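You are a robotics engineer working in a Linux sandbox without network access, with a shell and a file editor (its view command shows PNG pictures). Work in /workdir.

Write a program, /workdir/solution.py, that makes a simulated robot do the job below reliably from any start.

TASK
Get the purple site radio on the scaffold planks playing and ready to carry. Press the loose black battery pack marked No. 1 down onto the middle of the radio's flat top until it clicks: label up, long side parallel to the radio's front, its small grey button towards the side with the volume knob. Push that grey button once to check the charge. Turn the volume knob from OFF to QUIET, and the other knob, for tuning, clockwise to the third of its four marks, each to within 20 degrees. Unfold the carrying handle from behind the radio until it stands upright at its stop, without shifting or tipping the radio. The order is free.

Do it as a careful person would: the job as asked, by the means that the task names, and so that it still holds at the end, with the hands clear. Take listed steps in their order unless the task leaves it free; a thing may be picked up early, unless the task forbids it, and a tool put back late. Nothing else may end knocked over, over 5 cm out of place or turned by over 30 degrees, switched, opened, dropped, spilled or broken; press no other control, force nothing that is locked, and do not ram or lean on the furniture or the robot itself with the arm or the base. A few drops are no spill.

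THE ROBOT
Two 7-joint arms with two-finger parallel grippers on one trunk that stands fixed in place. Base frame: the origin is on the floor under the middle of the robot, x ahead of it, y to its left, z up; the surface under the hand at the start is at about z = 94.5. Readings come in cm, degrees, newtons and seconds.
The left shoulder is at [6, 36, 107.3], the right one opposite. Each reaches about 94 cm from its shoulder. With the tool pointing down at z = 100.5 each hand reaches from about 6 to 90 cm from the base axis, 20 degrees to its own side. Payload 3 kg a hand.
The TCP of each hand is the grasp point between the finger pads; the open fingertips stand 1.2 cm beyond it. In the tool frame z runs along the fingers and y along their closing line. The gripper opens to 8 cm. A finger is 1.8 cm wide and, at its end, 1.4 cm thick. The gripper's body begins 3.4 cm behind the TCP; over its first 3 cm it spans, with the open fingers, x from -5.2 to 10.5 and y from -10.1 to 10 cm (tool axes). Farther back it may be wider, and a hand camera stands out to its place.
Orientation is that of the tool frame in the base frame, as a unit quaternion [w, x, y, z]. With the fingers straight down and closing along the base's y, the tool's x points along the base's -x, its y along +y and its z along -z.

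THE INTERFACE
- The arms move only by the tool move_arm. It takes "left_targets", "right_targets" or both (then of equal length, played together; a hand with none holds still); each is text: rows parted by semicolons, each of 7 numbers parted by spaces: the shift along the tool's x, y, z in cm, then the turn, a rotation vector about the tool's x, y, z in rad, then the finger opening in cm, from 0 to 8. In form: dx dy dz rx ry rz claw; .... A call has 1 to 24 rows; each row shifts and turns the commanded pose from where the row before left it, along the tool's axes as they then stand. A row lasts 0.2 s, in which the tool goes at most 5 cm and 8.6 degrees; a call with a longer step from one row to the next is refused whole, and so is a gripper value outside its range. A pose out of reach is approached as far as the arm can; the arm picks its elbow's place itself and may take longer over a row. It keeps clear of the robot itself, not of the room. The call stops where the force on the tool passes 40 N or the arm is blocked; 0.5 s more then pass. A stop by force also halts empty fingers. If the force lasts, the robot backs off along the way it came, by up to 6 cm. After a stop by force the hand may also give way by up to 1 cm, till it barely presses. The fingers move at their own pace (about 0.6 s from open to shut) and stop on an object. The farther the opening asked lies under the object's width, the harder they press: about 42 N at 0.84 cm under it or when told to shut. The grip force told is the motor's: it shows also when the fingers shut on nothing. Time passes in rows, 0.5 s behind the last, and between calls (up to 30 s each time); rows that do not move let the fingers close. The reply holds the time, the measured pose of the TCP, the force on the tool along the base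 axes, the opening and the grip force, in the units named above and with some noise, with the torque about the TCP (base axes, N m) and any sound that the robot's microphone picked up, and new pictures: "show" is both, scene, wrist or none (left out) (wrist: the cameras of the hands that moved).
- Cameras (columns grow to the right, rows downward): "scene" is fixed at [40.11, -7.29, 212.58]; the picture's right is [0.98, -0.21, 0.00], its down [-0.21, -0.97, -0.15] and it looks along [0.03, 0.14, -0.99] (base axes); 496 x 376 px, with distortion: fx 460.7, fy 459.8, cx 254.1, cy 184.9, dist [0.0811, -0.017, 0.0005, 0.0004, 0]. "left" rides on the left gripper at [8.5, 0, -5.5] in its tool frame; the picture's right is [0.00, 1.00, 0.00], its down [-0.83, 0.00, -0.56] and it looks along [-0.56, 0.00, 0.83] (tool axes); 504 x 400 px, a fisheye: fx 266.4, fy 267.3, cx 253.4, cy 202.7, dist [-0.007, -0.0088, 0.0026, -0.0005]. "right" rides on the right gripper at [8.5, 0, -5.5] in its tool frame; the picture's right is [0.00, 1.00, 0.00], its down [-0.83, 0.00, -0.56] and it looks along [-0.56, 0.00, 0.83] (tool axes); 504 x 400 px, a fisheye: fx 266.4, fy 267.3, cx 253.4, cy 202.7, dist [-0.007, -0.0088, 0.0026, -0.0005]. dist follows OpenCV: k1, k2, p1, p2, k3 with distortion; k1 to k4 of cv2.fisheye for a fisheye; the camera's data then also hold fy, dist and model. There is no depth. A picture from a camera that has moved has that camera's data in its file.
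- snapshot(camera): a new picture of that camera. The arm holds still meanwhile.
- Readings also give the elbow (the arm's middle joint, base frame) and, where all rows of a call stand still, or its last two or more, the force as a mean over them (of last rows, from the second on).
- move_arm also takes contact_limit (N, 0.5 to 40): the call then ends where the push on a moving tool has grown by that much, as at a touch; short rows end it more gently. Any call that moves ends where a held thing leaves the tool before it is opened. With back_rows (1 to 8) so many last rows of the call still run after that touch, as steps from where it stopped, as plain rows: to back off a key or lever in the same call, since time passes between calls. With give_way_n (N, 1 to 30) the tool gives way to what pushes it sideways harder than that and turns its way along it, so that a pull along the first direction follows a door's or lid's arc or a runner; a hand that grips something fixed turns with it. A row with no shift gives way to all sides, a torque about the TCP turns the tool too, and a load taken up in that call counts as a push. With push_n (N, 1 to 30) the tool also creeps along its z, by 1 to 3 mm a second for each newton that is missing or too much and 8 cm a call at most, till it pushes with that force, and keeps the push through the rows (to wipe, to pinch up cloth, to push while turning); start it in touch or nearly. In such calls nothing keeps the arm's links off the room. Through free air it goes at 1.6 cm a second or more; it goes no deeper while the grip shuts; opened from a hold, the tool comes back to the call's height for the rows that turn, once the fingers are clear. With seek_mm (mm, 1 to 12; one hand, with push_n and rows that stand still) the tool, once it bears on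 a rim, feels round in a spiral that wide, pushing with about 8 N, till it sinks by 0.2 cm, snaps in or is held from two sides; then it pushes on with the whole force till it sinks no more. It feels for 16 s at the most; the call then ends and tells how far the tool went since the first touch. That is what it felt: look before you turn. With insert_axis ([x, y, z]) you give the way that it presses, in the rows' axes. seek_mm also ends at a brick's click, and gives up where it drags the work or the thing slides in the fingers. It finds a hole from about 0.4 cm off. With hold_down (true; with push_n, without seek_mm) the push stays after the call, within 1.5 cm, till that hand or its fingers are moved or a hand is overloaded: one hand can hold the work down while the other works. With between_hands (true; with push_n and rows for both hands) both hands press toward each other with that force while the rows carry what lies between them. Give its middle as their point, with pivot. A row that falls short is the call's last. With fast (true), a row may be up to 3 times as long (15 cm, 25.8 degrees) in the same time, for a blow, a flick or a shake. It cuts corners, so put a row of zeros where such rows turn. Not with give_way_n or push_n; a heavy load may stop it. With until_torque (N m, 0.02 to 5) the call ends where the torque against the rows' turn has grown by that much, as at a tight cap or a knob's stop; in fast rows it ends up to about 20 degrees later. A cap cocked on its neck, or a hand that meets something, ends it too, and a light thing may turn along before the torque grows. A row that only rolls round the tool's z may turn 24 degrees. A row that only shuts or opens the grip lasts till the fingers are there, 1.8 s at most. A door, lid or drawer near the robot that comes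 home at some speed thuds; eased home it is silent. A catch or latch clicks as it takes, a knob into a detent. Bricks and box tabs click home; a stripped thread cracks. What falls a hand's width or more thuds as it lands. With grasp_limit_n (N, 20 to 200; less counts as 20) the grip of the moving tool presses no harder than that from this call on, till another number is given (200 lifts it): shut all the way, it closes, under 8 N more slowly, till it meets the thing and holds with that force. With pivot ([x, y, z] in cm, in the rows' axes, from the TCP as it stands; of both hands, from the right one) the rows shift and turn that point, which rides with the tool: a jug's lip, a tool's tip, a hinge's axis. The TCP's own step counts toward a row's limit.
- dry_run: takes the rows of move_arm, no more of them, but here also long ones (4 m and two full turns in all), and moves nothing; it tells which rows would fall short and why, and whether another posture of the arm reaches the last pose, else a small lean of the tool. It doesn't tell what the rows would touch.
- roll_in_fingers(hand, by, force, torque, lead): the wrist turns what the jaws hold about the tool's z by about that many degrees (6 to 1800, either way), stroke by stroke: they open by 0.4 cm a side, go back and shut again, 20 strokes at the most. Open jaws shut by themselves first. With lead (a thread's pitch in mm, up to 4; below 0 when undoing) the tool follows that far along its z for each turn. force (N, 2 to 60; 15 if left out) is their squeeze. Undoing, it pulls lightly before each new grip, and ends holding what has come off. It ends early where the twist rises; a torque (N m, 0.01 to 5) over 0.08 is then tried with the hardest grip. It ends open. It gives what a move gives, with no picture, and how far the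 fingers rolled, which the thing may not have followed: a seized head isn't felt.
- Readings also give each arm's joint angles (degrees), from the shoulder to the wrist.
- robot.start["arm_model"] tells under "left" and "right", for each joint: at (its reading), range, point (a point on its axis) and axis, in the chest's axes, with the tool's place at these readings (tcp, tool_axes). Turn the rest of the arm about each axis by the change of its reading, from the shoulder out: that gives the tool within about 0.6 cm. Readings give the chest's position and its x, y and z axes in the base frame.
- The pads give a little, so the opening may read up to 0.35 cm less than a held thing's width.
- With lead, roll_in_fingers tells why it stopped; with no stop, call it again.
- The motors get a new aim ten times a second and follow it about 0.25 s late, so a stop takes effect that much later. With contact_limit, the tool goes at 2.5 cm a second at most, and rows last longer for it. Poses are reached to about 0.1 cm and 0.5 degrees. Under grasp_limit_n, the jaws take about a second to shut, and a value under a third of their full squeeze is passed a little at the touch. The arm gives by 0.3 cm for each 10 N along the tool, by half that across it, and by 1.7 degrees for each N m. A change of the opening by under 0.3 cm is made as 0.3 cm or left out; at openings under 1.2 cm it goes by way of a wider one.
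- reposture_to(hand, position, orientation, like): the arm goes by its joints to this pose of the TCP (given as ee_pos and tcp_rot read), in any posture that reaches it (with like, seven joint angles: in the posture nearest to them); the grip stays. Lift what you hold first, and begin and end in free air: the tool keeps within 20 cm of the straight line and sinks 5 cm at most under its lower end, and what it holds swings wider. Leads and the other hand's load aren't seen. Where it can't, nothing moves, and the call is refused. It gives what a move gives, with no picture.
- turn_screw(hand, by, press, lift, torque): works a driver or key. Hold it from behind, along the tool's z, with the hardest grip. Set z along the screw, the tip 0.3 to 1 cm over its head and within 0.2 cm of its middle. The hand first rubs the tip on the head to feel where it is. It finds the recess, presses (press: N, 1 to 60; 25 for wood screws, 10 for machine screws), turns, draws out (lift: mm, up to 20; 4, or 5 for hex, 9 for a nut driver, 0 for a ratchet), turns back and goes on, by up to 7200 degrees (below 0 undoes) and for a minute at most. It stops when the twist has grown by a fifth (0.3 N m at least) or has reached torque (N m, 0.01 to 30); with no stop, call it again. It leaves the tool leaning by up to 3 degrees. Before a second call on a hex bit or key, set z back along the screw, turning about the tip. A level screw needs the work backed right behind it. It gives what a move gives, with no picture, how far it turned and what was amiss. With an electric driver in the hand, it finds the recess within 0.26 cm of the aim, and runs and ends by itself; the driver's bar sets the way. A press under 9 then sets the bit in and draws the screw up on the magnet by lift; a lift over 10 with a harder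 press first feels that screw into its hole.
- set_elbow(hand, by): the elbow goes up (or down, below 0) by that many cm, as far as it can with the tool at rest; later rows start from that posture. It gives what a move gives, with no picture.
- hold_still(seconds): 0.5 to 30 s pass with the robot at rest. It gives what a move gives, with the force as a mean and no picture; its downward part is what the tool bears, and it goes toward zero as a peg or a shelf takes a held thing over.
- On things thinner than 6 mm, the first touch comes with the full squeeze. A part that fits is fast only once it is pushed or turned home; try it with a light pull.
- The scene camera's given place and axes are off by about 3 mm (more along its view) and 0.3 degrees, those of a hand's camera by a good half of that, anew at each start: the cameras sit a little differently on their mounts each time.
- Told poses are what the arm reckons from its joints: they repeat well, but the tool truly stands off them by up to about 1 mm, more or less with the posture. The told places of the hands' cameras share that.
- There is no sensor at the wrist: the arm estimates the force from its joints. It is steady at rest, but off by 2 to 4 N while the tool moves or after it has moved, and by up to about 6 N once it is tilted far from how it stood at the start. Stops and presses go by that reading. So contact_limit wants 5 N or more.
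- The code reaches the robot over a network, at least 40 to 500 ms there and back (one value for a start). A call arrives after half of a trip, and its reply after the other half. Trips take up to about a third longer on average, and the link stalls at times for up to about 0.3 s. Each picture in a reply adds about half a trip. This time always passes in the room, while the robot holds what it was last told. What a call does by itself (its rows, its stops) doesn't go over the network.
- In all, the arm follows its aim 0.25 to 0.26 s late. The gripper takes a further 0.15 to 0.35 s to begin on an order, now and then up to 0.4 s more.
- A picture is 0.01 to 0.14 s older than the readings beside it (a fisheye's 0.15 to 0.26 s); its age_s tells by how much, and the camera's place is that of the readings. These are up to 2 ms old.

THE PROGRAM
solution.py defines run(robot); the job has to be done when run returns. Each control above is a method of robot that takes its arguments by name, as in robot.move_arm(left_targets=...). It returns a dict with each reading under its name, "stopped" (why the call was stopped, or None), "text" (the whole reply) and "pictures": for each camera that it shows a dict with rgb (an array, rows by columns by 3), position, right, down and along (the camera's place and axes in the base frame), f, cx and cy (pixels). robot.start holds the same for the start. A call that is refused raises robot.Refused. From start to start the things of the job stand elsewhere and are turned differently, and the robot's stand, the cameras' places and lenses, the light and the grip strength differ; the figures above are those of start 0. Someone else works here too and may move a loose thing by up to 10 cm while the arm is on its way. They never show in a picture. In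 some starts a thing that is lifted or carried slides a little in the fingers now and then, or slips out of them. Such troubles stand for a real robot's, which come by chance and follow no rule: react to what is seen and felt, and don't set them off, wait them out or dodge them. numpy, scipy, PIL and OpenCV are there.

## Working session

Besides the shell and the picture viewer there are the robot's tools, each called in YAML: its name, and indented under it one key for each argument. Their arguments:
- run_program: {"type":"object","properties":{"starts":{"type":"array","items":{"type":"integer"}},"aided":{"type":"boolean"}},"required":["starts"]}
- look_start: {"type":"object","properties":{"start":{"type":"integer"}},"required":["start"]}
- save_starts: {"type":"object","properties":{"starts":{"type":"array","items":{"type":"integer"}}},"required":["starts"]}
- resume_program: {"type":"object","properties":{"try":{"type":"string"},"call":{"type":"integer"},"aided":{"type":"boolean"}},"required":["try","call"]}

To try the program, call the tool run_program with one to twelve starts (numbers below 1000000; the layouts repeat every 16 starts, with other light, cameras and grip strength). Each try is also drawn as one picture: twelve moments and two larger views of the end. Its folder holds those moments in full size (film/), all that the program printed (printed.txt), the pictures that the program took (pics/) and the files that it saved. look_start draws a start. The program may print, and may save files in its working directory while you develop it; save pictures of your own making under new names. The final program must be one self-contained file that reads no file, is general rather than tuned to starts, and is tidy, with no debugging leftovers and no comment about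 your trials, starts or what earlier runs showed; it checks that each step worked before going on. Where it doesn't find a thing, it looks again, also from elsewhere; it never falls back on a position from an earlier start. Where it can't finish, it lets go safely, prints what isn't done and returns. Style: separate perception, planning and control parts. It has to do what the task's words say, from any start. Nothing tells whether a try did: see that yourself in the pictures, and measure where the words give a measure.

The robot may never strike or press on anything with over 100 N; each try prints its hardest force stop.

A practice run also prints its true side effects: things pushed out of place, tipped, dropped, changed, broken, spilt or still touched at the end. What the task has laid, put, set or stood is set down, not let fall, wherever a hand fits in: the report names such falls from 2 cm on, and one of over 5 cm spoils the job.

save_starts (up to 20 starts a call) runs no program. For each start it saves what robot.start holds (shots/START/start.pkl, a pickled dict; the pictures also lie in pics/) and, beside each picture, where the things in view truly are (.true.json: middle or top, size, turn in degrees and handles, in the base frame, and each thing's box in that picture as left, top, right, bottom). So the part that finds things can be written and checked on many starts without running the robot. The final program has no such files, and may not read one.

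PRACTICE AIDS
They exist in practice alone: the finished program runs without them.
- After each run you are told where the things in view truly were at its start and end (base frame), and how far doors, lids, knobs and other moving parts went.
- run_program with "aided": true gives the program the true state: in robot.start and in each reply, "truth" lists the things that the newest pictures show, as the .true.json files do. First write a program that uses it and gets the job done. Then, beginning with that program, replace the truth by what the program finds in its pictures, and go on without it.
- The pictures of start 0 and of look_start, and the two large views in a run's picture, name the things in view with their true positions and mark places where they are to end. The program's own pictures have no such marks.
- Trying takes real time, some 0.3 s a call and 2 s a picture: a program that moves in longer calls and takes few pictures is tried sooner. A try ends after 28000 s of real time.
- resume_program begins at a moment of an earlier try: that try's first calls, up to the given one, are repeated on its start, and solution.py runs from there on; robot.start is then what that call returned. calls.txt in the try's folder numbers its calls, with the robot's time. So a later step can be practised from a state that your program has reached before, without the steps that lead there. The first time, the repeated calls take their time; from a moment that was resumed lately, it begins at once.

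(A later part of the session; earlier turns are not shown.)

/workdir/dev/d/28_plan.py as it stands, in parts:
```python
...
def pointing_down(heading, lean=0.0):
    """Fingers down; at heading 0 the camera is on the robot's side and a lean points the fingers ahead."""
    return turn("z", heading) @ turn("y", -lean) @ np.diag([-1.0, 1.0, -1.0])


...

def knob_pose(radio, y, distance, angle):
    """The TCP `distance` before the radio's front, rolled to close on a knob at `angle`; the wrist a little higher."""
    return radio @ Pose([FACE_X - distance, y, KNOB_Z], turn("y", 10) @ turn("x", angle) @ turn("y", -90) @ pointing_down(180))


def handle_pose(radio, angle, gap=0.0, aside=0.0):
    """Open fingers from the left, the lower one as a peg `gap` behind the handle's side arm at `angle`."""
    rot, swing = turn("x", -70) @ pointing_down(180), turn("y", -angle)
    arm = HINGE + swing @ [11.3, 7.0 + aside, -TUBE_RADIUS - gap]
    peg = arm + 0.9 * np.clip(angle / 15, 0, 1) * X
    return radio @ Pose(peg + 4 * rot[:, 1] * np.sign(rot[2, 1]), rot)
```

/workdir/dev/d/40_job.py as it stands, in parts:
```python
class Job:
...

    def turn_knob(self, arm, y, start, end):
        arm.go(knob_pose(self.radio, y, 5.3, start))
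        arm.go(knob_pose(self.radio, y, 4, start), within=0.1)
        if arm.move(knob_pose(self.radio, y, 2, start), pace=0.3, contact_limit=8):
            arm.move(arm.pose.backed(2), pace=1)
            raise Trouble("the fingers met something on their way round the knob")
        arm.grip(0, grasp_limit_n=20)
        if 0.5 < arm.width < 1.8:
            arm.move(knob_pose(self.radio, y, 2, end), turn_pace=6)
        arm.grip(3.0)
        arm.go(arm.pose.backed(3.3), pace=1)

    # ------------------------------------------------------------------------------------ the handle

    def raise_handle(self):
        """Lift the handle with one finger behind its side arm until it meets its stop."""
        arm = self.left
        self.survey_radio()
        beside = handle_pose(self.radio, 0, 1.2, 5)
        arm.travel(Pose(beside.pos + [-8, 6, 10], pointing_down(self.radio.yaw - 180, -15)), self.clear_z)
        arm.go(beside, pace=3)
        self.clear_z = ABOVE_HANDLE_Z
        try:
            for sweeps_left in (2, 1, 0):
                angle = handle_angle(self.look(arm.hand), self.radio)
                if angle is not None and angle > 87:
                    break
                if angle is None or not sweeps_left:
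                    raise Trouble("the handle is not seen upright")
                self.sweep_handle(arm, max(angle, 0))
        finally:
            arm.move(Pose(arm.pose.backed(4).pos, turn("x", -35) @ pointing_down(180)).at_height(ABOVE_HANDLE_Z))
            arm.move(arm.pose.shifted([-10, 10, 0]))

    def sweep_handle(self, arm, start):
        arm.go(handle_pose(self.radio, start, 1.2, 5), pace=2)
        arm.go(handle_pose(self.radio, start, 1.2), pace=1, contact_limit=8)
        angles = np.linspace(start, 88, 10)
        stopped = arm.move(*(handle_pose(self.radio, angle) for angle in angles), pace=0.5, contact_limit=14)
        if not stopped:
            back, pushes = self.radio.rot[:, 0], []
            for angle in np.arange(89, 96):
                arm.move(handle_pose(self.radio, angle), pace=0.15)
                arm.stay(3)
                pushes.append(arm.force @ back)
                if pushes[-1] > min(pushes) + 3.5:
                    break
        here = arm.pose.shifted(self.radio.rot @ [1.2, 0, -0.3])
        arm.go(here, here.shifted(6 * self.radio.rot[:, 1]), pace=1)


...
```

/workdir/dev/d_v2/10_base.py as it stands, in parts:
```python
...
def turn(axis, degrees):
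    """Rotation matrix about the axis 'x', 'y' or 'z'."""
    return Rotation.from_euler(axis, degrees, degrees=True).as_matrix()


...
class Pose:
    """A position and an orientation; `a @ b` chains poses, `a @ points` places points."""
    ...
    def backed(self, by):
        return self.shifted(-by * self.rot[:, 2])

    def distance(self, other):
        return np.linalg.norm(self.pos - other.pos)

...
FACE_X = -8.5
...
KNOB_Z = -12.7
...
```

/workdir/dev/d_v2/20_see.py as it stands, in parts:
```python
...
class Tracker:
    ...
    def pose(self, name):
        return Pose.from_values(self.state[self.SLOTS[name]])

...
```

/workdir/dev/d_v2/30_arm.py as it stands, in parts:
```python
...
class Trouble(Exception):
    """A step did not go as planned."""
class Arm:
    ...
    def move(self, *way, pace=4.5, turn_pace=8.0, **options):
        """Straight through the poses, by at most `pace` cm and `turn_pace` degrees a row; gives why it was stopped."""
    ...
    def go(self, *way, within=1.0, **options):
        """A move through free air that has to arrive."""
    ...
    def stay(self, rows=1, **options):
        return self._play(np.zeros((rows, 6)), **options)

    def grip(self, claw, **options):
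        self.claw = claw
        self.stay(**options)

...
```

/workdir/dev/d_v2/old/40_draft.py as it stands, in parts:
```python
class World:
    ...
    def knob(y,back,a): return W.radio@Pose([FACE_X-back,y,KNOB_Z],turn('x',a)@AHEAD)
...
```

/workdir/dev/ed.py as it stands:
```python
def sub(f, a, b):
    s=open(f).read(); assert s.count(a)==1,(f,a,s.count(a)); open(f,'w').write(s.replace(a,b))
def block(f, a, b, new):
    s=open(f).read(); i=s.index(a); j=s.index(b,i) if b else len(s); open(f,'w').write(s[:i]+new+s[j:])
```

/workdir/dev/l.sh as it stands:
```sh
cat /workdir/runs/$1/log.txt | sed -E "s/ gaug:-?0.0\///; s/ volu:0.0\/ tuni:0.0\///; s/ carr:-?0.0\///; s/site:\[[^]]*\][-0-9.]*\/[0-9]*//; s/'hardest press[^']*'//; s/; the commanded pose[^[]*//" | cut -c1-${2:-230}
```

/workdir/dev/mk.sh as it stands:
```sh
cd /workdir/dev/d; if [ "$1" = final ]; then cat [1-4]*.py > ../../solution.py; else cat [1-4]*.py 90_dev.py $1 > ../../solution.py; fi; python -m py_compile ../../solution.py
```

```bash
cd /workdir/dev/d; cat > /tmp/e.py <<'EOF'
exec(open('../ed.py').read())
block('28_plan.py','def knob_pose','def handle_pose','''def knob_pose(radio, y, angle):
    """The ends of the fingers round a knob's bar at `angle`, with the wrist a little higher than the knob."""
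    rot = turn("y", 10) @ turn("x", angle) @ turn("y", -90) @ pointing_down(180)
    return (radio @ Pose([FACE_X - 1.8, y, KNOB_Z], rot)).backed(0.7)


''')
block('40_job.py','    def turn_knob','    # ------------------------------------------------------------------------------------ the handle','''    def turn_knob(self, arm, y, start, end):
        grasp = knob_pose(self.radio, y, start)
        arm.go(grasp.backed(2.8))
        arm.go(grasp.backed(1.6), within=0.1)
        if arm.move(grasp, pace=0.3, contact_limit=8) and arm.pose.distance(grasp) > 0.6:
            arm.move(arm.pose.backed(2), pace=1)
            raise Trouble("the fingers met something on their way round the knob")
        arm.grip(0, grasp_limit_n=20)
        if 0.5 < arm.width < 1.8:
            arm.move(knob_pose(self.radio, y, end).backed(arm.pose.distance(grasp)), turn_pace=6)
        arm.grip(3.0)
        arm.go(arm.pose.backed(2.8), pace=1)

''')
sub('40_job.py','''            back, pushes = self.radio.rot[:, 0], []
            for angle in np.arange(89, 96):
                arm.move(handle_pose(self.radio, angle), pace=0.15)
                arm.stay(3)
                pushes.append(arm.force @ back)
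                if pushes[-1] > min(pushes) + 3.5:
                    break
''','''            back = self.radio.rot[:, 0]
            pushes = [arm.force @ back]
            for angle in np.arange(89, 98):  # past upright, as the radio rocks forward a little under the raised handle
                arm.move(handle_pose(self.radio, angle), pace=0.15)
                arm.stay(3)
                pushes.append(arm.force @ back)
                if pushes[-1] > np.median(pushes) + 3.5:
                    break
''')
sub('40_job.py','angle > 87:','angle > 89:')
EOF
python /tmp/e.py; cat ../ed.py; grep -n "knob_pose" *.py; sed -n '/def knob_pose/,/def handle_pose/p' 28_plan.py; cat 20_see.py
```

```text
def sub(f, a, b):
    s=open(f).read(); assert s.count(a)==1,(f,a,s.count(a)); open(f,'w').write(s.replace(a,b))
def block(f, a, b, new):
    s=open(f).read(); i=s.index(a); j=s.index(b,i) if b else len(s); open(f,'w').write(s[:i]+new+s[j:])
28_plan.py:106:def knob_pose(radio, y, angle):
40_job.py:311:        grasp = knob_pose(self.radio, y, start)
40_job.py:319:            arm.move(knob_pose(self.radio, y, end).backed(arm.pose.distance(grasp)), turn_pace=6)
def knob_pose(radio, y, angle):
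    """The ends of the fingers round a knob's bar at `angle`, with the wrist a little higher than the knob."""
    rot = turn("y", 10) @ turn("x", angle) @ turn("y", -90) @ pointing_down(180)
    return (radio @ Pose([FACE_X - 1.8, y, KNOB_Z], rot)).backed(0.7)


def handle_pose(radio, angle, gap=0.0, aside=0.0):


# ======================================================================================================
# Perception
# ======================================================================================================

class Picture:
    """One picture with its lens, its camera's pose and the channels in which the things stand out."""

    def __init__(self, camera, data):
        self.camera, self.data = camera, data
        self.told = Pose(data["position"], np.transpose([data["right"], data["down"], data["along"]]))
        self.pose = self.told
        rgb = cv2.GaussianBlur(np.float32(data["rgb"]), (0, 0), 0.7)
        self.grey = rgb.mean(axis=2) / max(np.median(rgb), 1)
        self.logs = np.log(rgb + 12)
        self.white = self.logs.min(axis=2)
        self.light = (self.white + self.logs[..., 0]) / 2
        self.warm = self.logs @ np.float32([2.0, 0.0, -1.0])
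        self.purple = self.logs @ np.float32([0.4, -1.0, 0.6])

    def pixels(self, points, pose=None):
        """Where points of the base frame lie in the picture."""
        x, y, z = np.moveaxis((pose or self.pose).inverse() @ points, -1, 0)
        data, k = self.data, self.data["dist"]
        if data.get("model") == "fisheye":
            radius = np.hypot(x, y) + 1e-9
            angle = np.minimum(np.arctan2(radius, z), 1.5)
            gain = angle * np.polyval([*k[3::-1], 1], angle ** 2) / radius
            u, v = x * gain, y * gain
        else:
            x, y = x / np.maximum(z, 1), y / np.maximum(z, 1)
            r2 = np.minimum(x * x + y * y, 2)
            gain = np.polyval([k[4], k[1], k[0], 1], r2)
            u = x * gain + 2 * k[2] * x * y + k[3] * (r2 + 2 * x * x)
            v = y * gain + 2 * k[3] * x * y + k[2] * (r2 + 2 * y * y)
        return np.stack([u * data["f"] + data["cx"], v * data["fy"] + data["cy"]], axis=-1)

    def shows(self, pixels, lowest=0.85):
        """Which pixels lie in the picture; for a hand's camera, in its round field and above the hand itself."""
        u, v = np.moveaxis(pixels, -1, 0)
        rows, columns = self.grey.shape
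        inside = (u > 3) & (v > 3) & (u < columns - 4) & (v < rows - 4)
        if self.camera != "scene":
            inside &= (np.hypot(u - self.data["cx"], v - self.data["cy"]) < 1.02 * self.data["f"]) & (v < lowest * rows)
        return inside

    def at(self, channel, points):
        return sample(channel, self.pixels(points))


def sample(channel, pixels):
    flat = np.float32(pixels).reshape(-1, pixels.shape[-2], 2)
    values = cv2.remap(channel, flat, None, cv2.INTER_LINEAR, borderMode=cv2.BORDER_REPLICATE)
    return values.reshape(pixels.shape[:-1] + channel.shape[2:])


def grid(half_x, half_y, step):
    """Points (rows along y, columns along x) of a level patch round the origin."""
    x, y = np.meshgrid(*(step * np.arange(-round(half / step), round(half / step) + 1) for half in (half_x, half_y)))
    return np.stack([x, y, 0 * x], axis=-1)


def match_pattern(picture, channel, pattern, step, middle, span, yaws, contrast):
    """Score and pose of the best match of a level pattern within about `span` of `middle`, at that point's height."""
    rows, columns = pattern.shape
    half = span + step * max(rows, columns) / 2
    pixels = picture.pixels(grid(half, half, step) + middle)
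    shown = picture.shows(pixels, lowest=0.67)
    best = (0.0, None)
    if not shown.any():
        return best
    plan = sample(channel, pixels)
    plan = (plan - np.median(plan[shown])) * shown
    centre = (len(plan) - 1) / 2
    pattern = np.float32((pattern - pattern.mean()) / pattern.std() / pattern.size)
    flat = np.full_like(pattern, 1 / pattern.size)
    for yaw in yaws:
        spin = cv2.getRotationMatrix2D((centre, centre), yaw, 1)
        turned, covered = (cv2.warpAffine(layer, spin, plan.shape) for layer in (plan, np.float32(shown)))
        agreement, mean, square, share = (cv2.matchTemplate(layer, mask, cv2.TM_CCORR) for layer, mask in
                                          ((turned, pattern), (turned, flat), (turned ** 2, flat), (covered, flat)))
        scores = agreement / np.sqrt(np.maximum(square - mean ** 2, 0) + contrast ** 2) * (share > 0.75)
        _, score, _, (column, row) = cv2.minMaxLoc(scores)
        if score > best[0]:
            offset = step * np.array([column + (columns - 1) / 2 - centre, row + (rows - 1) / 2 - centre, 0])
            best = (score, Pose(middle + turn("z", yaw) @ offset, turn("z", yaw)))
    return best


def spot_radio(picture, near, span):
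    """Rough pose of the radio by the purple rectangle of its top, or None."""
    step = 0.4
    top = (np.abs(grid(*CASE_HALF[:2] + 2, step)) < CASE_HALF)[..., :2].all(axis=-1)
    channel = np.minimum(picture.purple, np.percentile(picture.purple, 97))
    score, pose = match_pattern(picture, channel, top * 1.0, step, np.array([*near[:2], RADIO_TOP_Z]), span,
                                range(-45, 46, 3), contrast=0.03)
    return pose if score > 0.45 else None


def pack_pattern(face, step):
    """A black face of the pack: with button and label, or with its orange stripe or latch and the planks round it."""
    fine, half = 0.025, (5.0, 3.0) if face == "label" else (7.0, 5.0)
    x, y, _ = np.moveaxis(grid(*half, fine), -1, 0)
    if face == "label":
        label = (x > LABEL[0]) & (x < LABEL[1]) & (np.abs(y) < LABEL[2])
        drawing = np.uint8(255 * (label | (np.hypot(x - BUTTON[0], y) < 0.72)))
        for text, column in (("No.", 191), ("1", 321)):
            cv2.putText(drawing, text, (column, 144), cv2.FONT_HERSHEY_SIMPLEX, 2.25, 60, 8)
    else:
        orange = (np.abs(x) < 5.5) & (np.abs(y) < 0.25) if face == "side" else (np.abs(x - 5.7) < 0.4) & (np.abs(y) < 2)
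        drawing = np.select([orange, (np.abs(x) < 5.25) & (np.abs(y) < FACES[face].width / 2 - 0.1)], [255, 0], 75)
    drawing = cv2.GaussianBlur(np.float32(drawing[::-1]), (0, 0), step / fine)
    return cv2.resize(drawing, grid(*half, step).shape[1::-1], interpolation=cv2.INTER_AREA)


def spot_pack(picture, face, near, span):
    """Score and rough pose of a face of the pack that lies on top, as high as `near`."""
    channel, contrast = (picture.light, 0.15) if face == "label" else (picture.warm, 0.1)
    score, pose = match_pattern(picture, channel, pack_pattern(face, 0.25), 0.25, near, span, range(-180, 180, 10), contrast)
    if pose is None:
        return score, pose
    return match_pattern(picture, channel, pack_pattern(face, 0.1), 0.1, pose.pos, 1.0, pose.yaw + np.arange(-8, 9, 2), contrast)


def edge(middle, half, bright_side, spacing):
    """Rows of point, direction and the way to the side that is brighter in the channel, along a straight edge."""
    points = np.linspace(middle - half, middle + half, int(2 * np.linalg.norm(half) / spacing) + 2)
    return np.array([(point, unit(half), bright_side) for point in points])


def rectangle(middle, half_a, half_b, bright_inside, spacing):
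    sides = ((half_a, half_b), (-half_a, half_b), (half_b, half_a), (-half_b, half_a))
    return [edge(middle + out, 0.85 * along, unit(-out if bright_inside else out), spacing) for out, along in sides]


def label_edges(_eye):
    near, far, half = LABEL
    return rectangle(X * (near + far) / 2, X * (far - near) / 2, Y * half, True, 0.25)


def radio_edges(eye):
    """The outline of the radio's rounded case as seen from `eye`, and the borders of the purple on its front."""
    core = CASE_HALF - CASE_ROUNDING
    lines = [(side, UP, (side + UP) * core, along * core) for axis, along in ((X, Y), (Y, X)) for side in (axis, -axis)]
    lines += [(a, b, (a + b) * core - 8 * UP, 6.5 * UP) for a in (X, -X) for b in (Y, -Y)]
    edges = []
    for face, other_face, middle, half in lines:
        before, before_other = (eye - middle) @ face, (eye - middle) @ other_face
        if before * before_other < 0:
            outward = unit(abs(before_other) * face + abs(before) * other_face)
            edges.append(edge(middle + CASE_ROUNDING * outward, half, -outward, 0.7))
    if unit(eye - [FACE_X, 0, -8]) @ X < -0.5:
        half, low, high = BEZEL
        edges += rectangle(np.array([FACE_X, 0, (low + high) / 2]), Y * half, UP * (high - low) / 2, False, 0.5)
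        edges.append(edge(np.array([FACE_X, 0, GRILLE_Z]), 3 * Y, UP, 0.5))
    return edges


def find_steps(channel, pixels, normals, reach):
    """Offset (pixels along the normals) and height of the channel's strongest rise near each pixel."""
    offsets = np.arange(-reach - 3, reach + 3.25, 0.5)
    tangents = normals[:, ::-1] * [1, -1]
    lines = pixels[:, None] + offsets[:, None] * normals[:, None]
    profiles = np.mean([sample(channel, lines + side * tangents[:, None]) for side in (-3, -1.5, 0, 1.5, 3)], axis=0)
    rises = gaussian_filter1d(profiles, 2.0, axis=1, order=1)[:, 5:-5] * 8
    peak = rises[:, 1:-1].argmax(axis=1) + 1
    before, top, after = (rises[np.arange(len(peak)), peak + i] for i in (-1, 0, 1))
    fraction = np.clip((after - before) / np.maximum(4 * top - 2 * before - 2 * after, 1e-9), -1, 1)
    return offsets[5 + peak] + 0.5 * fraction, top * (top >= np.maximum(before, after))


class Tracker:
    """Kalman filter over the poses of the radio and the pack and over the errors of the hand cameras' mounts."""

    SLOTS = {name: np.arange(6) + 6 * i for i, name in enumerate(("left", "right", "radio", "pack"))}
    MODELS = {"radio": (radio_edges, "purple", 0.035, 0.45),  # edges, channel, least rise, share that has to agree
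              "pack": (label_edges, "grey", 0.15, 0.88)}
    ARM_DOUBT = np.array([0.03, 0.03, 0.03, 0.06, 0.06, 0.06])
    LEVEL_DOUBT = np.array([1.5, 1.5, 0.1, 0.15, 0.15, 6.0])
    LEANING_DOUBT = np.array([1.5, 1.5, 1.5, 12.0, 12.0, 6.0])
    DRIFT = np.array([0.1, 0.1, 0.02, 0.1, 0.1, 0.2])

    def __init__(self):
        self.state = np.zeros(24)
        self.cov = np.diag([0.2] * 12 + [0.0] * 12) ** 2

    def pose(self, name):
        return Pose.from_values(self.state[self.SLOTS[name]])

    def correct(self, picture):
        if picture.camera in self.SLOTS:
            picture.pose = picture.told @ self.pose(picture.camera)

    def locate(self, picture, name, rough, second_view=False):
        """Exact pose of a thing at about `rough`, or None. Two views of it also calibrate the camera."""
        slots = self.SLOTS[name]
        start = self.state.copy()
        start[slots] = [*rough.pos, 0, 0, wrap(rough.yaw, start[slots[5]])]
        pose = self._fit(picture, name, self.state, self.cov, start) if second_view else None
        for doubt in (self.LEVEL_DOUBT, self.LEANING_DOUBT) if name == "pack" else (self.LEVEL_DOUBT,):
            cov = self.cov.copy()
            cov[slots, :] = cov[:, slots] = 0
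            cov[slots, slots] = doubt ** 2
            pose = pose or self._fit(picture, name, start, cov, start)
        return pose

    def follow(self, picture, name):
        """Exact pose of a thing that has hardly moved since it was last seen, or None."""
        slots = self.SLOTS[name]
        cov = self.cov.copy()
        cov[slots, slots] += self.DRIFT ** 2
        return self._fit(picture, name, self.state, cov, self.state)

    def _fit(self, picture, name, prior, cov, state):
        """Pull the model's edges onto those of the picture; nothing changes where too few of them agree."""
        edges_from, channel, least_rise, least_share = self.MODELS[name]
        slots = np.r_[self.SLOTS[picture.camera], self.SLOTS[name]]

        def pixels(points, values):
            return picture.pixels(Pose.from_values(values[6:]) @ points, picture.told @ Pose.from_values(values[:6]))

        for reach in (0.8, 0.4, 0.15) if name == "radio" else (0.4, 0.2, 0.15):
            values = state[slots]
            eye = Pose.from_values(values[6:]).inverse() @ (picture.told @ values[:3])
            edges = np.concatenate(edges_from(eye))
            points, along, bright_side = edges[picture.shows(pixels(edges[:, 0], values))].transpose(1, 0, 2)
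            if len(points) < 20:
                return None
            here = pixels(points, values)
            normals = unit(pixels(points + 0.01 * along, values) - here)[:, ::-1] * [1, -1]
            scales = np.sum((pixels(points + 0.01 * bright_side, values) - here) * normals, axis=1) / 0.01
            normals *= np.sign(scales)[:, None]
            offsets, rises = find_steps(getattr(picture, channel), here, normals,
                                        max(2, round(reach * np.median(np.abs(scales)))))
            found = rises > least_rise
            slopes = np.zeros((len(points), len(state)))
            for slot, nudge in zip(slots, np.eye(12) * 0.01):
                slopes[:, slot] = np.sum((pixels(points, values + nudge) - here) * normals, axis=1) / 0.01
            shared = slopes[:, slots[:6]] * self.ARM_DOUBT
            spread = slopes @ cov @ slopes.T + shared @ shared.T
            surprise, misses = offsets + slopes @ (state - prior), offsets / 4
            for _ in range(5):
                noise = np.where(found, 1 + misses ** 2, 1e3) ** 2
                weights = np.linalg.solve(spread + np.diag(noise), surprise)
                misses = noise * weights * found
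            state = prior + cov @ slopes.T @ weights
        if np.mean(found & (np.abs(misses) < 1.2)) < least_share:
            return None
        self.state = state
        self.cov = cov - cov @ slopes.T @ np.linalg.solve(spread + np.diag(noise), slopes @ cov)
        self.correct(picture)
        return self.pose(name)
```

```bash
cd /workdir/dev; sh mk.sh
```

```text
(no output)
```

run_program:
  starts: [234,237,248,240]
  aided: true

```text
start 234: the program ran to its end; ended at 354 s after 199 calls; force stops 0; side effects: none; picture: runs/039_start234/film.png
truly, at the start (base frame, cm): site radio middle [51.6, 17.1, 108.3], turned -92.0 degrees; battery gauge button middle [46.0, -3.0, 100.7], slid to -0.0 (shut 0.0, open 0.3); radio volume knob middle [43.6, 22.4, 108.0], turned to 0.0 degrees (shut 0.0, open 180.0); radio tuning knob middle [43.3, 12.4, 108.0], turned to 0.0 degrees (shut 0.0, open 210.0); radio carrying handle middle [71.2, 16.6, 118.8], turned to -0.0 degrees (shut 0.0, open 90.0)
truly, at the end (base frame, cm): site radio middle [51.4, 17.1, 108.3], turned -92.0 degrees; battery gauge button middle [50.0, 19.2, 126.9], slid to -0.0 (shut 0.0, open 0.3); radio volume knob middle [43.4, 22.4, 107.8], turned to 90.1 degrees (shut 0.0, open 180.0); radio tuning knob middle [43.1, 12.4, 107.8], turned to 139.8 degrees (shut 0.0, open 210.0); radio carrying handle middle [58.4, 16.9, 131.1], turned to 90.0 degrees (shut 0.0, open 90.0); battery pack middle [50.0, 17.2, 123.6], turned -92.0 degrees; screw gun bit middle [28.2, 47.8, 98.2], turned to -0.2 degrees (shut 0.0, open 360.0); steel straightedge middle [26.8, -50.0, 96.2], turned 0.0 degrees
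truly, parts that move: battery gauge button slides from 0 (shut) to 3 (open) mm: -0 at the start, -0 to 2.6 on the way, -0 at the end; radio volume knob turns from 0 (shut) to 180 (open) degrees: 0 at the start, 0 to 90.3 on the way, 90.1 at the end; radio tuning knob turns from 0 (shut) to 210 (open) degrees: 0 at the start, 0 to 139.8 on the way, 139.8 at the end; radio carrying handle turns from 0 (shut) to 90 (open) degrees: -0 at the start, -0 to 90 on the way, 90 at the end; screw gun bit turns from 0 (shut) to 360 (open) degrees: -0.2 at the start, -0.2 to -0.2 on the way, -0.2 at the end; laser pendulum switch turns from 0 (shut) to 60 (open) degrees: -0 at the start, -0 to -0 on the way, -0 at the end; screw gun trigger slides from 0 (shut) to 8 (open) mm: -0 at the start, -0 to -0 on the way, -0 at the end; bit case lid turns from 0 (shut) to 120 (open) degrees: -0 at the start, -0 to -0 on the way, -0 at the end

start 237: the program ran to its end; ended at 405 s after 204 calls; force stops 1, the hardest at 40 N; side effects: none; picture: runs/039_start237/film.png
truly, at the start (base frame, cm): site radio middle [61.6, 15.5, 108.3], turned -90.0 degrees; battery gauge button middle [51.0, -3.0, 100.7], slid to -0.0 (shut 0.0, open 0.3); radio volume knob middle [53.5, 20.5, 108.0], turned to 0.0 degrees (shut 0.0, open 180.0); radio tuning knob middle [53.5, 10.5, 108.0], turned to 0.0 degrees (shut 0.0, open 210.0); radio carrying handle middle [81.2, 15.5, 118.8], turned to -0.0 degrees (shut 0.0, open 90.0)
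truly, at the end (base frame, cm): site radio middle [61.3, 15.5, 108.3], turned -90.0 degrees; battery gauge button middle [59.8, 17.5, 126.9], slid to -0.0 (shut 0.0, open 0.3); radio volume knob middle [53.1, 20.5, 107.8], turned to 90.0 degrees (shut 0.0, open 180.0); radio tuning knob middle [53.2, 10.5, 107.8], turned to 139.9 degrees (shut 0.0, open 210.0); radio carrying handle middle [68.2, 15.6, 131.1], turned to 90.0 degrees (shut 0.0, open 90.0); screw gun bit middle [33.2, 47.8, 98.2], turned to -0.2 degrees (shut 0.0, open 360.0)
truly, parts that move: battery gauge button slides from 0 (shut) to 3 (open) mm: -0 at the start, -0 to 2.2 on the way, -0 at the end; radio volume knob turns from 0 (shut) to 180 (open) degrees: 0 at the start, 0 to 90.5 on the way, 90 at the end; radio tuning knob turns from 0 (shut) to 210 (open) degrees: 0 at the start, 0 to 139.9 on the way, 139.9 at the end; radio carrying handle turns from 0 (shut) to 90 (open) degrees: -0 at the start, -0 to 90 on the way, 90 at the end; screw gun bit turns from 0 (shut) to 360 (open) degrees: -0.2 at the start, -0.2 to -0.2 on the way, -0.2 at the end; laser pendulum switch turns from 0 (shut) to 60 (open) degrees: -0 at the start, -0 to -0 on the way, -0 at the end; screw gun trigger slides from 0 (shut) to 8 (open) mm: -0 at the start, -0 to -0 on the way, -0 at the end; bit case lid turns from 0 (shut) to 120 (open) degrees: -0 at the start, -0 to -0 on the way, -0 at the end

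start 248: the program ran to its end; ended at 349 s after 180 calls; force stops 0; side effects: none; picture: runs/039_start248/film.png
truly, at the start (base frame, cm): site radio middle [46.9, -3.8, 108.3], turned -88.0 degrees; battery gauge button middle [46.0, -28.0, 100.7], slid to -0.0 (shut 0.0, open 0.3); radio volume knob middle [38.6, 0.9, 108.0], turned to 0.0 degrees (shut 0.0, open 180.0); radio tuning knob middle [39.0, -9.0, 108.0], turned to 0.0 degrees (shut 0.0, open 210.0); radio carrying handle middle [66.5, -3.1, 118.8], turned to -0.0 degrees (shut 0.0, open 90.0)
truly, at the end (base frame, cm): site radio middle [46.5, -3.7, 108.3], turned -87.0 degrees; battery gauge button middle [45.0, -1.8, 126.9], slid to -0.0 (shut 0.0, open 0.3); radio volume knob middle [38.1, 0.9, 107.8], turned to 90.0 degrees (shut 0.0, open 180.0); radio tuning knob middle [38.6, -9.1, 107.8], turned to 139.8 degrees (shut 0.0, open 210.0); radio carrying handle middle [53.5, -3.4, 131.1], turned to 90.0 degrees (shut 0.0, open 90.0); battery pack middle [37.2, 46.7, 98.1], turned -155.0 degrees
truly, parts that move: battery gauge button slides from 0 (shut) to 3 (open) mm: -0 at the start, -0 to 2.2 on the way, -0 at the end; radio volume knob turns from 0 (shut) to 180 (open) degrees: 0 at the start, 0 to 90 on the way, 90 at the end; radio tuning knob turns from 0 (shut) to 210 (open) degrees: 0 at the start, 0 to 139.8 on the way, 139.8 at the end; radio carrying handle turns from 0 (shut) to 90 (open) degrees: -0 at the start, -0 to 90 on the way, 90 at the end; laser pendulum switch turns from 0 (shut) to 60 (open) degrees: -0 at the start, -0 to -0 on the way, -0 at the end; screw gun bit turns from 0 (shut) to 360 (open) degrees: -0.2 at the start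, -0.2 to -0.2 on the way, -0.2 at the end; screw gun trigger slides from 0 (shut) to 8 (open) mm: -0 at the start, -0 to -0 on the way, -0 at the end; bit case lid turns from 0 (shut) to 120 (open) degrees: -0 at the start, -0 to -0 on the way, -0 at the end

start 240: the program ran to its end; ended at 366 s after 178 calls; force stops 0; side effects: none; picture: runs/039_start240/film.png
truly, at the start (base frame, cm): site radio middle [54.3, 11.0, 108.3], turned -90.0 degrees; battery gauge button middle [51.0, -13.0, 100.7], slid to -0.0 (shut 0.0, open 0.3); radio volume knob middle [46.2, 16.0, 108.0], turned to 0.0 degrees (shut 0.0, open 180.0); radio tuning knob middle [46.2, 6.0, 108.0], turned to 0.0 degrees (shut 0.0, open 210.0); radio carrying handle middle [73.9, 11.0, 118.8], turned to -0.0 degrees (shut 0.0, open 90.0)
truly, at the end (base frame, cm): site radio middle [54.0, 11.0, 108.3], turned -90.0 degrees; battery gauge button middle [52.5, 13.0, 126.9], slid to -0.0 (shut 0.0, open 0.3); radio volume knob middle [45.8, 16.0, 107.8], turned to 90.1 degrees (shut 0.0, open 180.0); radio tuning knob middle [45.9, 6.0, 107.8], turned to 139.7 degrees (shut 0.0, open 210.0); radio carrying handle middle [61.0, 11.1, 131.1], turned to 90.0 degrees (shut 0.0, open 90.0); screw gun bit middle [33.2, 37.8, 98.2], turned to -0.2 degrees (shut 0.0, open 360.0)
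truly, parts that move: battery gauge button slides from 0 (shut) to 3 (open) mm: -0 at the start, -0 to 2.6 on the way, -0 at the end; radio volume knob turns from 0 (shut) to 180 (open) degrees: 0 at the start, 0 to 90.4 on the way, 90.1 at the end; radio tuning knob turns from 0 (shut) to 210 (open) degrees: 0 at the start, 0 to 139.7 on the way, 139.7 at the end; radio carrying handle turns from 0 (shut) to 90 (open) degrees: -0 at the start, -0 to 90 on the way, 90 at the end; screw gun bit turns from 0 (shut) to 360 (open) degrees: -0.2 at the start, -0.2 to -0.2 on the way, -0.2 at the end; laser pendulum switch turns from 0 (shut) to 60 (open) degrees: -0 at the start, -0 to -0 on the way, -0 at the end; screw gun trigger slides from 0 (shut) to 8 (open) mm: -0 at the start, -0 to -0 on the way, -0 at the end; bit case lid turns from 0 (shut) to 120 (open) degrees: -0 at the start, -0 to -0 on the way, -0 at the end
```

```bash
cd /workdir/dev; for r in 039_start234 039_start237 039_start248 039_start240; do echo == $r; cat ../runs/$r/printed.txt; grep -c TROUBLE ../runs/$r/log.txt; sh l.sh $r 400 | sed -E 's/ q \[[^]]*\]//' | awk '/see_front/{k=1} k&&/[lr] [5-8] \{.contact_limit.: 8/&&n<2{n++; print; getline; print; getline; print}' | cut -c1-130;  sh l.sh $r 400 | awk '/handle_angle/{k++} k==1' | sed -E 's/ q \[[^]]*\]//' | grep -E "limit': 14|limit': 8|l 3  >|l 9  >" | sed -E 's/.*F \[([^,]*), [^,]*, ([^]]*)\].*/\1\/\2/' | tr '\n' ' '; echo; grep handle_angle ../runs/$r/log.txt;  grep 'force on' ../runs/$r/log.txt | cut -c1-250; done
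```

```text
== 039_start234
0
#141 r 6 {'contact_limit': 8} > 251.7 [42.04, 22.37, 108.07] F [-0.7, -0.1, 0.2] w 2.97  
#142 r 1 {'grasp_limit_n': 20} > 253.8 [41.99, 22.43, 108.08] F [-0.7, 0.7, 0.6] w 1.06  
#143 r 15  > 257.9 [41.93, 22.41, 108.23] F [-2.6, -2.3, 1.7] w 0.9  ['heard: click']
#151 r 6 {'contact_limit': 8} > 268.8 [41.78, 12.5, 108.18] F [0.0, 0.0, -0.8] w 2.99  
#152 r 1 {'grasp_limit_n': 20} > 270.9 [41.76, 12.49, 108.08] F [0.4, -0.2, -0.6] w 1.06  
#153 r 24  > 276.9 [41.71, 12.35, 108.19] F [-3.6, -2.7, 2.9] w 0.99  
-3.0/1.4 2.8/1.1 0.1/2.5 0.9/3.8 0.9/4.0 -3.0/2.7 -0.9/-0.3 -1.4/-0.2 -0.8/0.5 -0.2/-0.8 -2.2/0.4 6.8/3.3 -4.5/4.1 
    handle_angle 0
    handle_angle 90
== 039_start237
0
#145 r 6 {'contact_limit': 8} > 290.1 [51.92, 20.4, 108.07] F [-4.9, 0.6, -1.2] w 2.97  
#146 r 1 {'grasp_limit_n': 20} > 292.3 [51.93, 20.39, 108.09] F [-5.8, 0.2, -1.1] w 1.08  
#147 r 15  > 296.1 [51.74, 20.53, 108.04] F [-2.0, -4.3, -0.8] w 0.9  ['heard: click']
#155 r 6 {'contact_limit': 8} > 308.1 [51.83, 10.49, 108.09] F [-4.8, -0.5, -1.5] w 3.0  
#156 r 1 {'grasp_limit_n': 20} > 310.5 [51.81, 10.5, 108.12] F [-5.8, -1.0, 1.7] w 1.06  
#157 r 24  > 316.2 [51.77, 10.47, 108.15] F [-6.3, -3.1, 1.8] w 0.97  
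-0.2/-2.4 4.4/-6.3 4.4/-2.0 5.2/-2.0 5.0/-1.7 5.0/-2.1 4.6/-1.1 4.6/-4.6 7.2/-5.1 7.4/-5.4 9.7/-5.2 -0.7/-1.6 
    handle_angle 1
    handle_angle 91
#52 r 12 {'contact_limit': 6} > 107.6 [53.02, -7.41, 101.83] F [0.4, -0.5, 0.4] w 7.0 q [49, 0, -22, 130, 33, 43, -86] stopped in row 7 (right hand): the force on the tool passed its limit at 40 N (t 
== 039_start248
0
#121 l 6 {'contact_limit': 8} > 231.5 [36.98, 0.91, 108.17] F [-1.2, 0.3, 0.1] w 3.0  
#122 l 1 {'grasp_limit_n': 20} > 234.2 [36.96, 0.92, 108.12] F [-2.0, -0.6, -4.5] w 1.05  
#123 l 16  > 238.1 [36.85, 0.86, 108.26] F [1.4, -0.8, 0.2] w 0.9  ['heard: click']
#131 l 6 {'contact_limit': 8} > 250.8 [37.32, -9.18, 108.23] F [-2.0, 0.2, -0.6] w 3.0  
#132 l 1 {'grasp_limit_n': 20} > 253.7 [37.3, -9.19, 108.15] F [-2.3, -0.4, -4.2] w 1.05  
#133 l 24  > 259.9 [37.14, -9.14, 108.21] F [1.6, -2.2, -6.0] w 0.97  
2.8/1.7 6.0/-1.4 5.8/2.3 5.6/3.7 5.3/3.6 4.1/2.8 3.8/2.4 5.3/2.4 5.0/0.8 8.0/2.4 9.4/2.6 10.2/1.8 1.1/0.8 
    handle_angle 0
    handle_angle 91
== 039_start240
0
#122 r 6 {'contact_limit': 8} > 248.8 [44.46, 16.09, 108.07] F [4.5, -0.7, -1.7] w 2.97  
#123 r 1 {'grasp_limit_n': 20} > 250.7 [44.49, 16.09, 108.08] F [5.5, 0.4, -2.6] w 1.05  
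#124 r 16  > 254.8 [44.3, 15.97, 108.15] F [6.5, -4.4, 0.2] w 0.89  ['heard: click']
#132 r 6 {'contact_limit': 8} > 268.0 [44.47, 6.05, 108.05] F [3.5, -1.0, 0.1] w 3.0  
#133 r 1 {'grasp_limit_n': 20} > 269.9 [44.46, 6.06, 108.09] F [3.8, -1.0, 1.4] w 1.05  
#134 r 24  > 275.6 [44.37, 5.93, 108.13] F [1.8, -6.6, 3.5] w 1.0  
2.4/-0.9 7.4/-2.7 6.7/-0.9 7.7/-0.1 7.4/0.1 6.2/-1.3 6.2/-1.7 7.1/-1.7 9.2/-1.9 13.1/-1.1 12.7/-1.0 2.5/-0.6 
    handle_angle 2
    handle_angle 92
```

```bash
cd /workdir/dev; rm -rf d_v2; cp -r d d_v2; sh mk.sh final; cd ..; wc -l solution.py; awk 'length>130' solution.py | wc -l; awk 'length>120' solution.py | wc -l; grep -n "truth\|open(\|pickle\|LOGT" solution.py; python - <<'EOF'
import ast,re
s=open('/workdir/solution.py').read(); t=ast.parse(s)
names=[]
for n in ast.walk(t):
    if isinstance(n,(ast.FunctionDef,ast.ClassDef)): names.append(n.name)
    elif isinstance(n,ast.Assign):
        for g in n.targets:
            for m in ast.walk(g):
                if isinstance(m,ast.Name): names.append(m.id)
                elif isinstance(m,ast.Attribute): names.append(m.attr)
    elif isinstance(n,ast.arg): names.append(n.arg)
for n in sorted(set(names)):
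    if len(re.findall(r'\b'+n+r'\b',s))<2: print('unused',n)
EOF
```

```text
1033 solution.py
0
5
unused __matmul__
unused _eye
unused run
```

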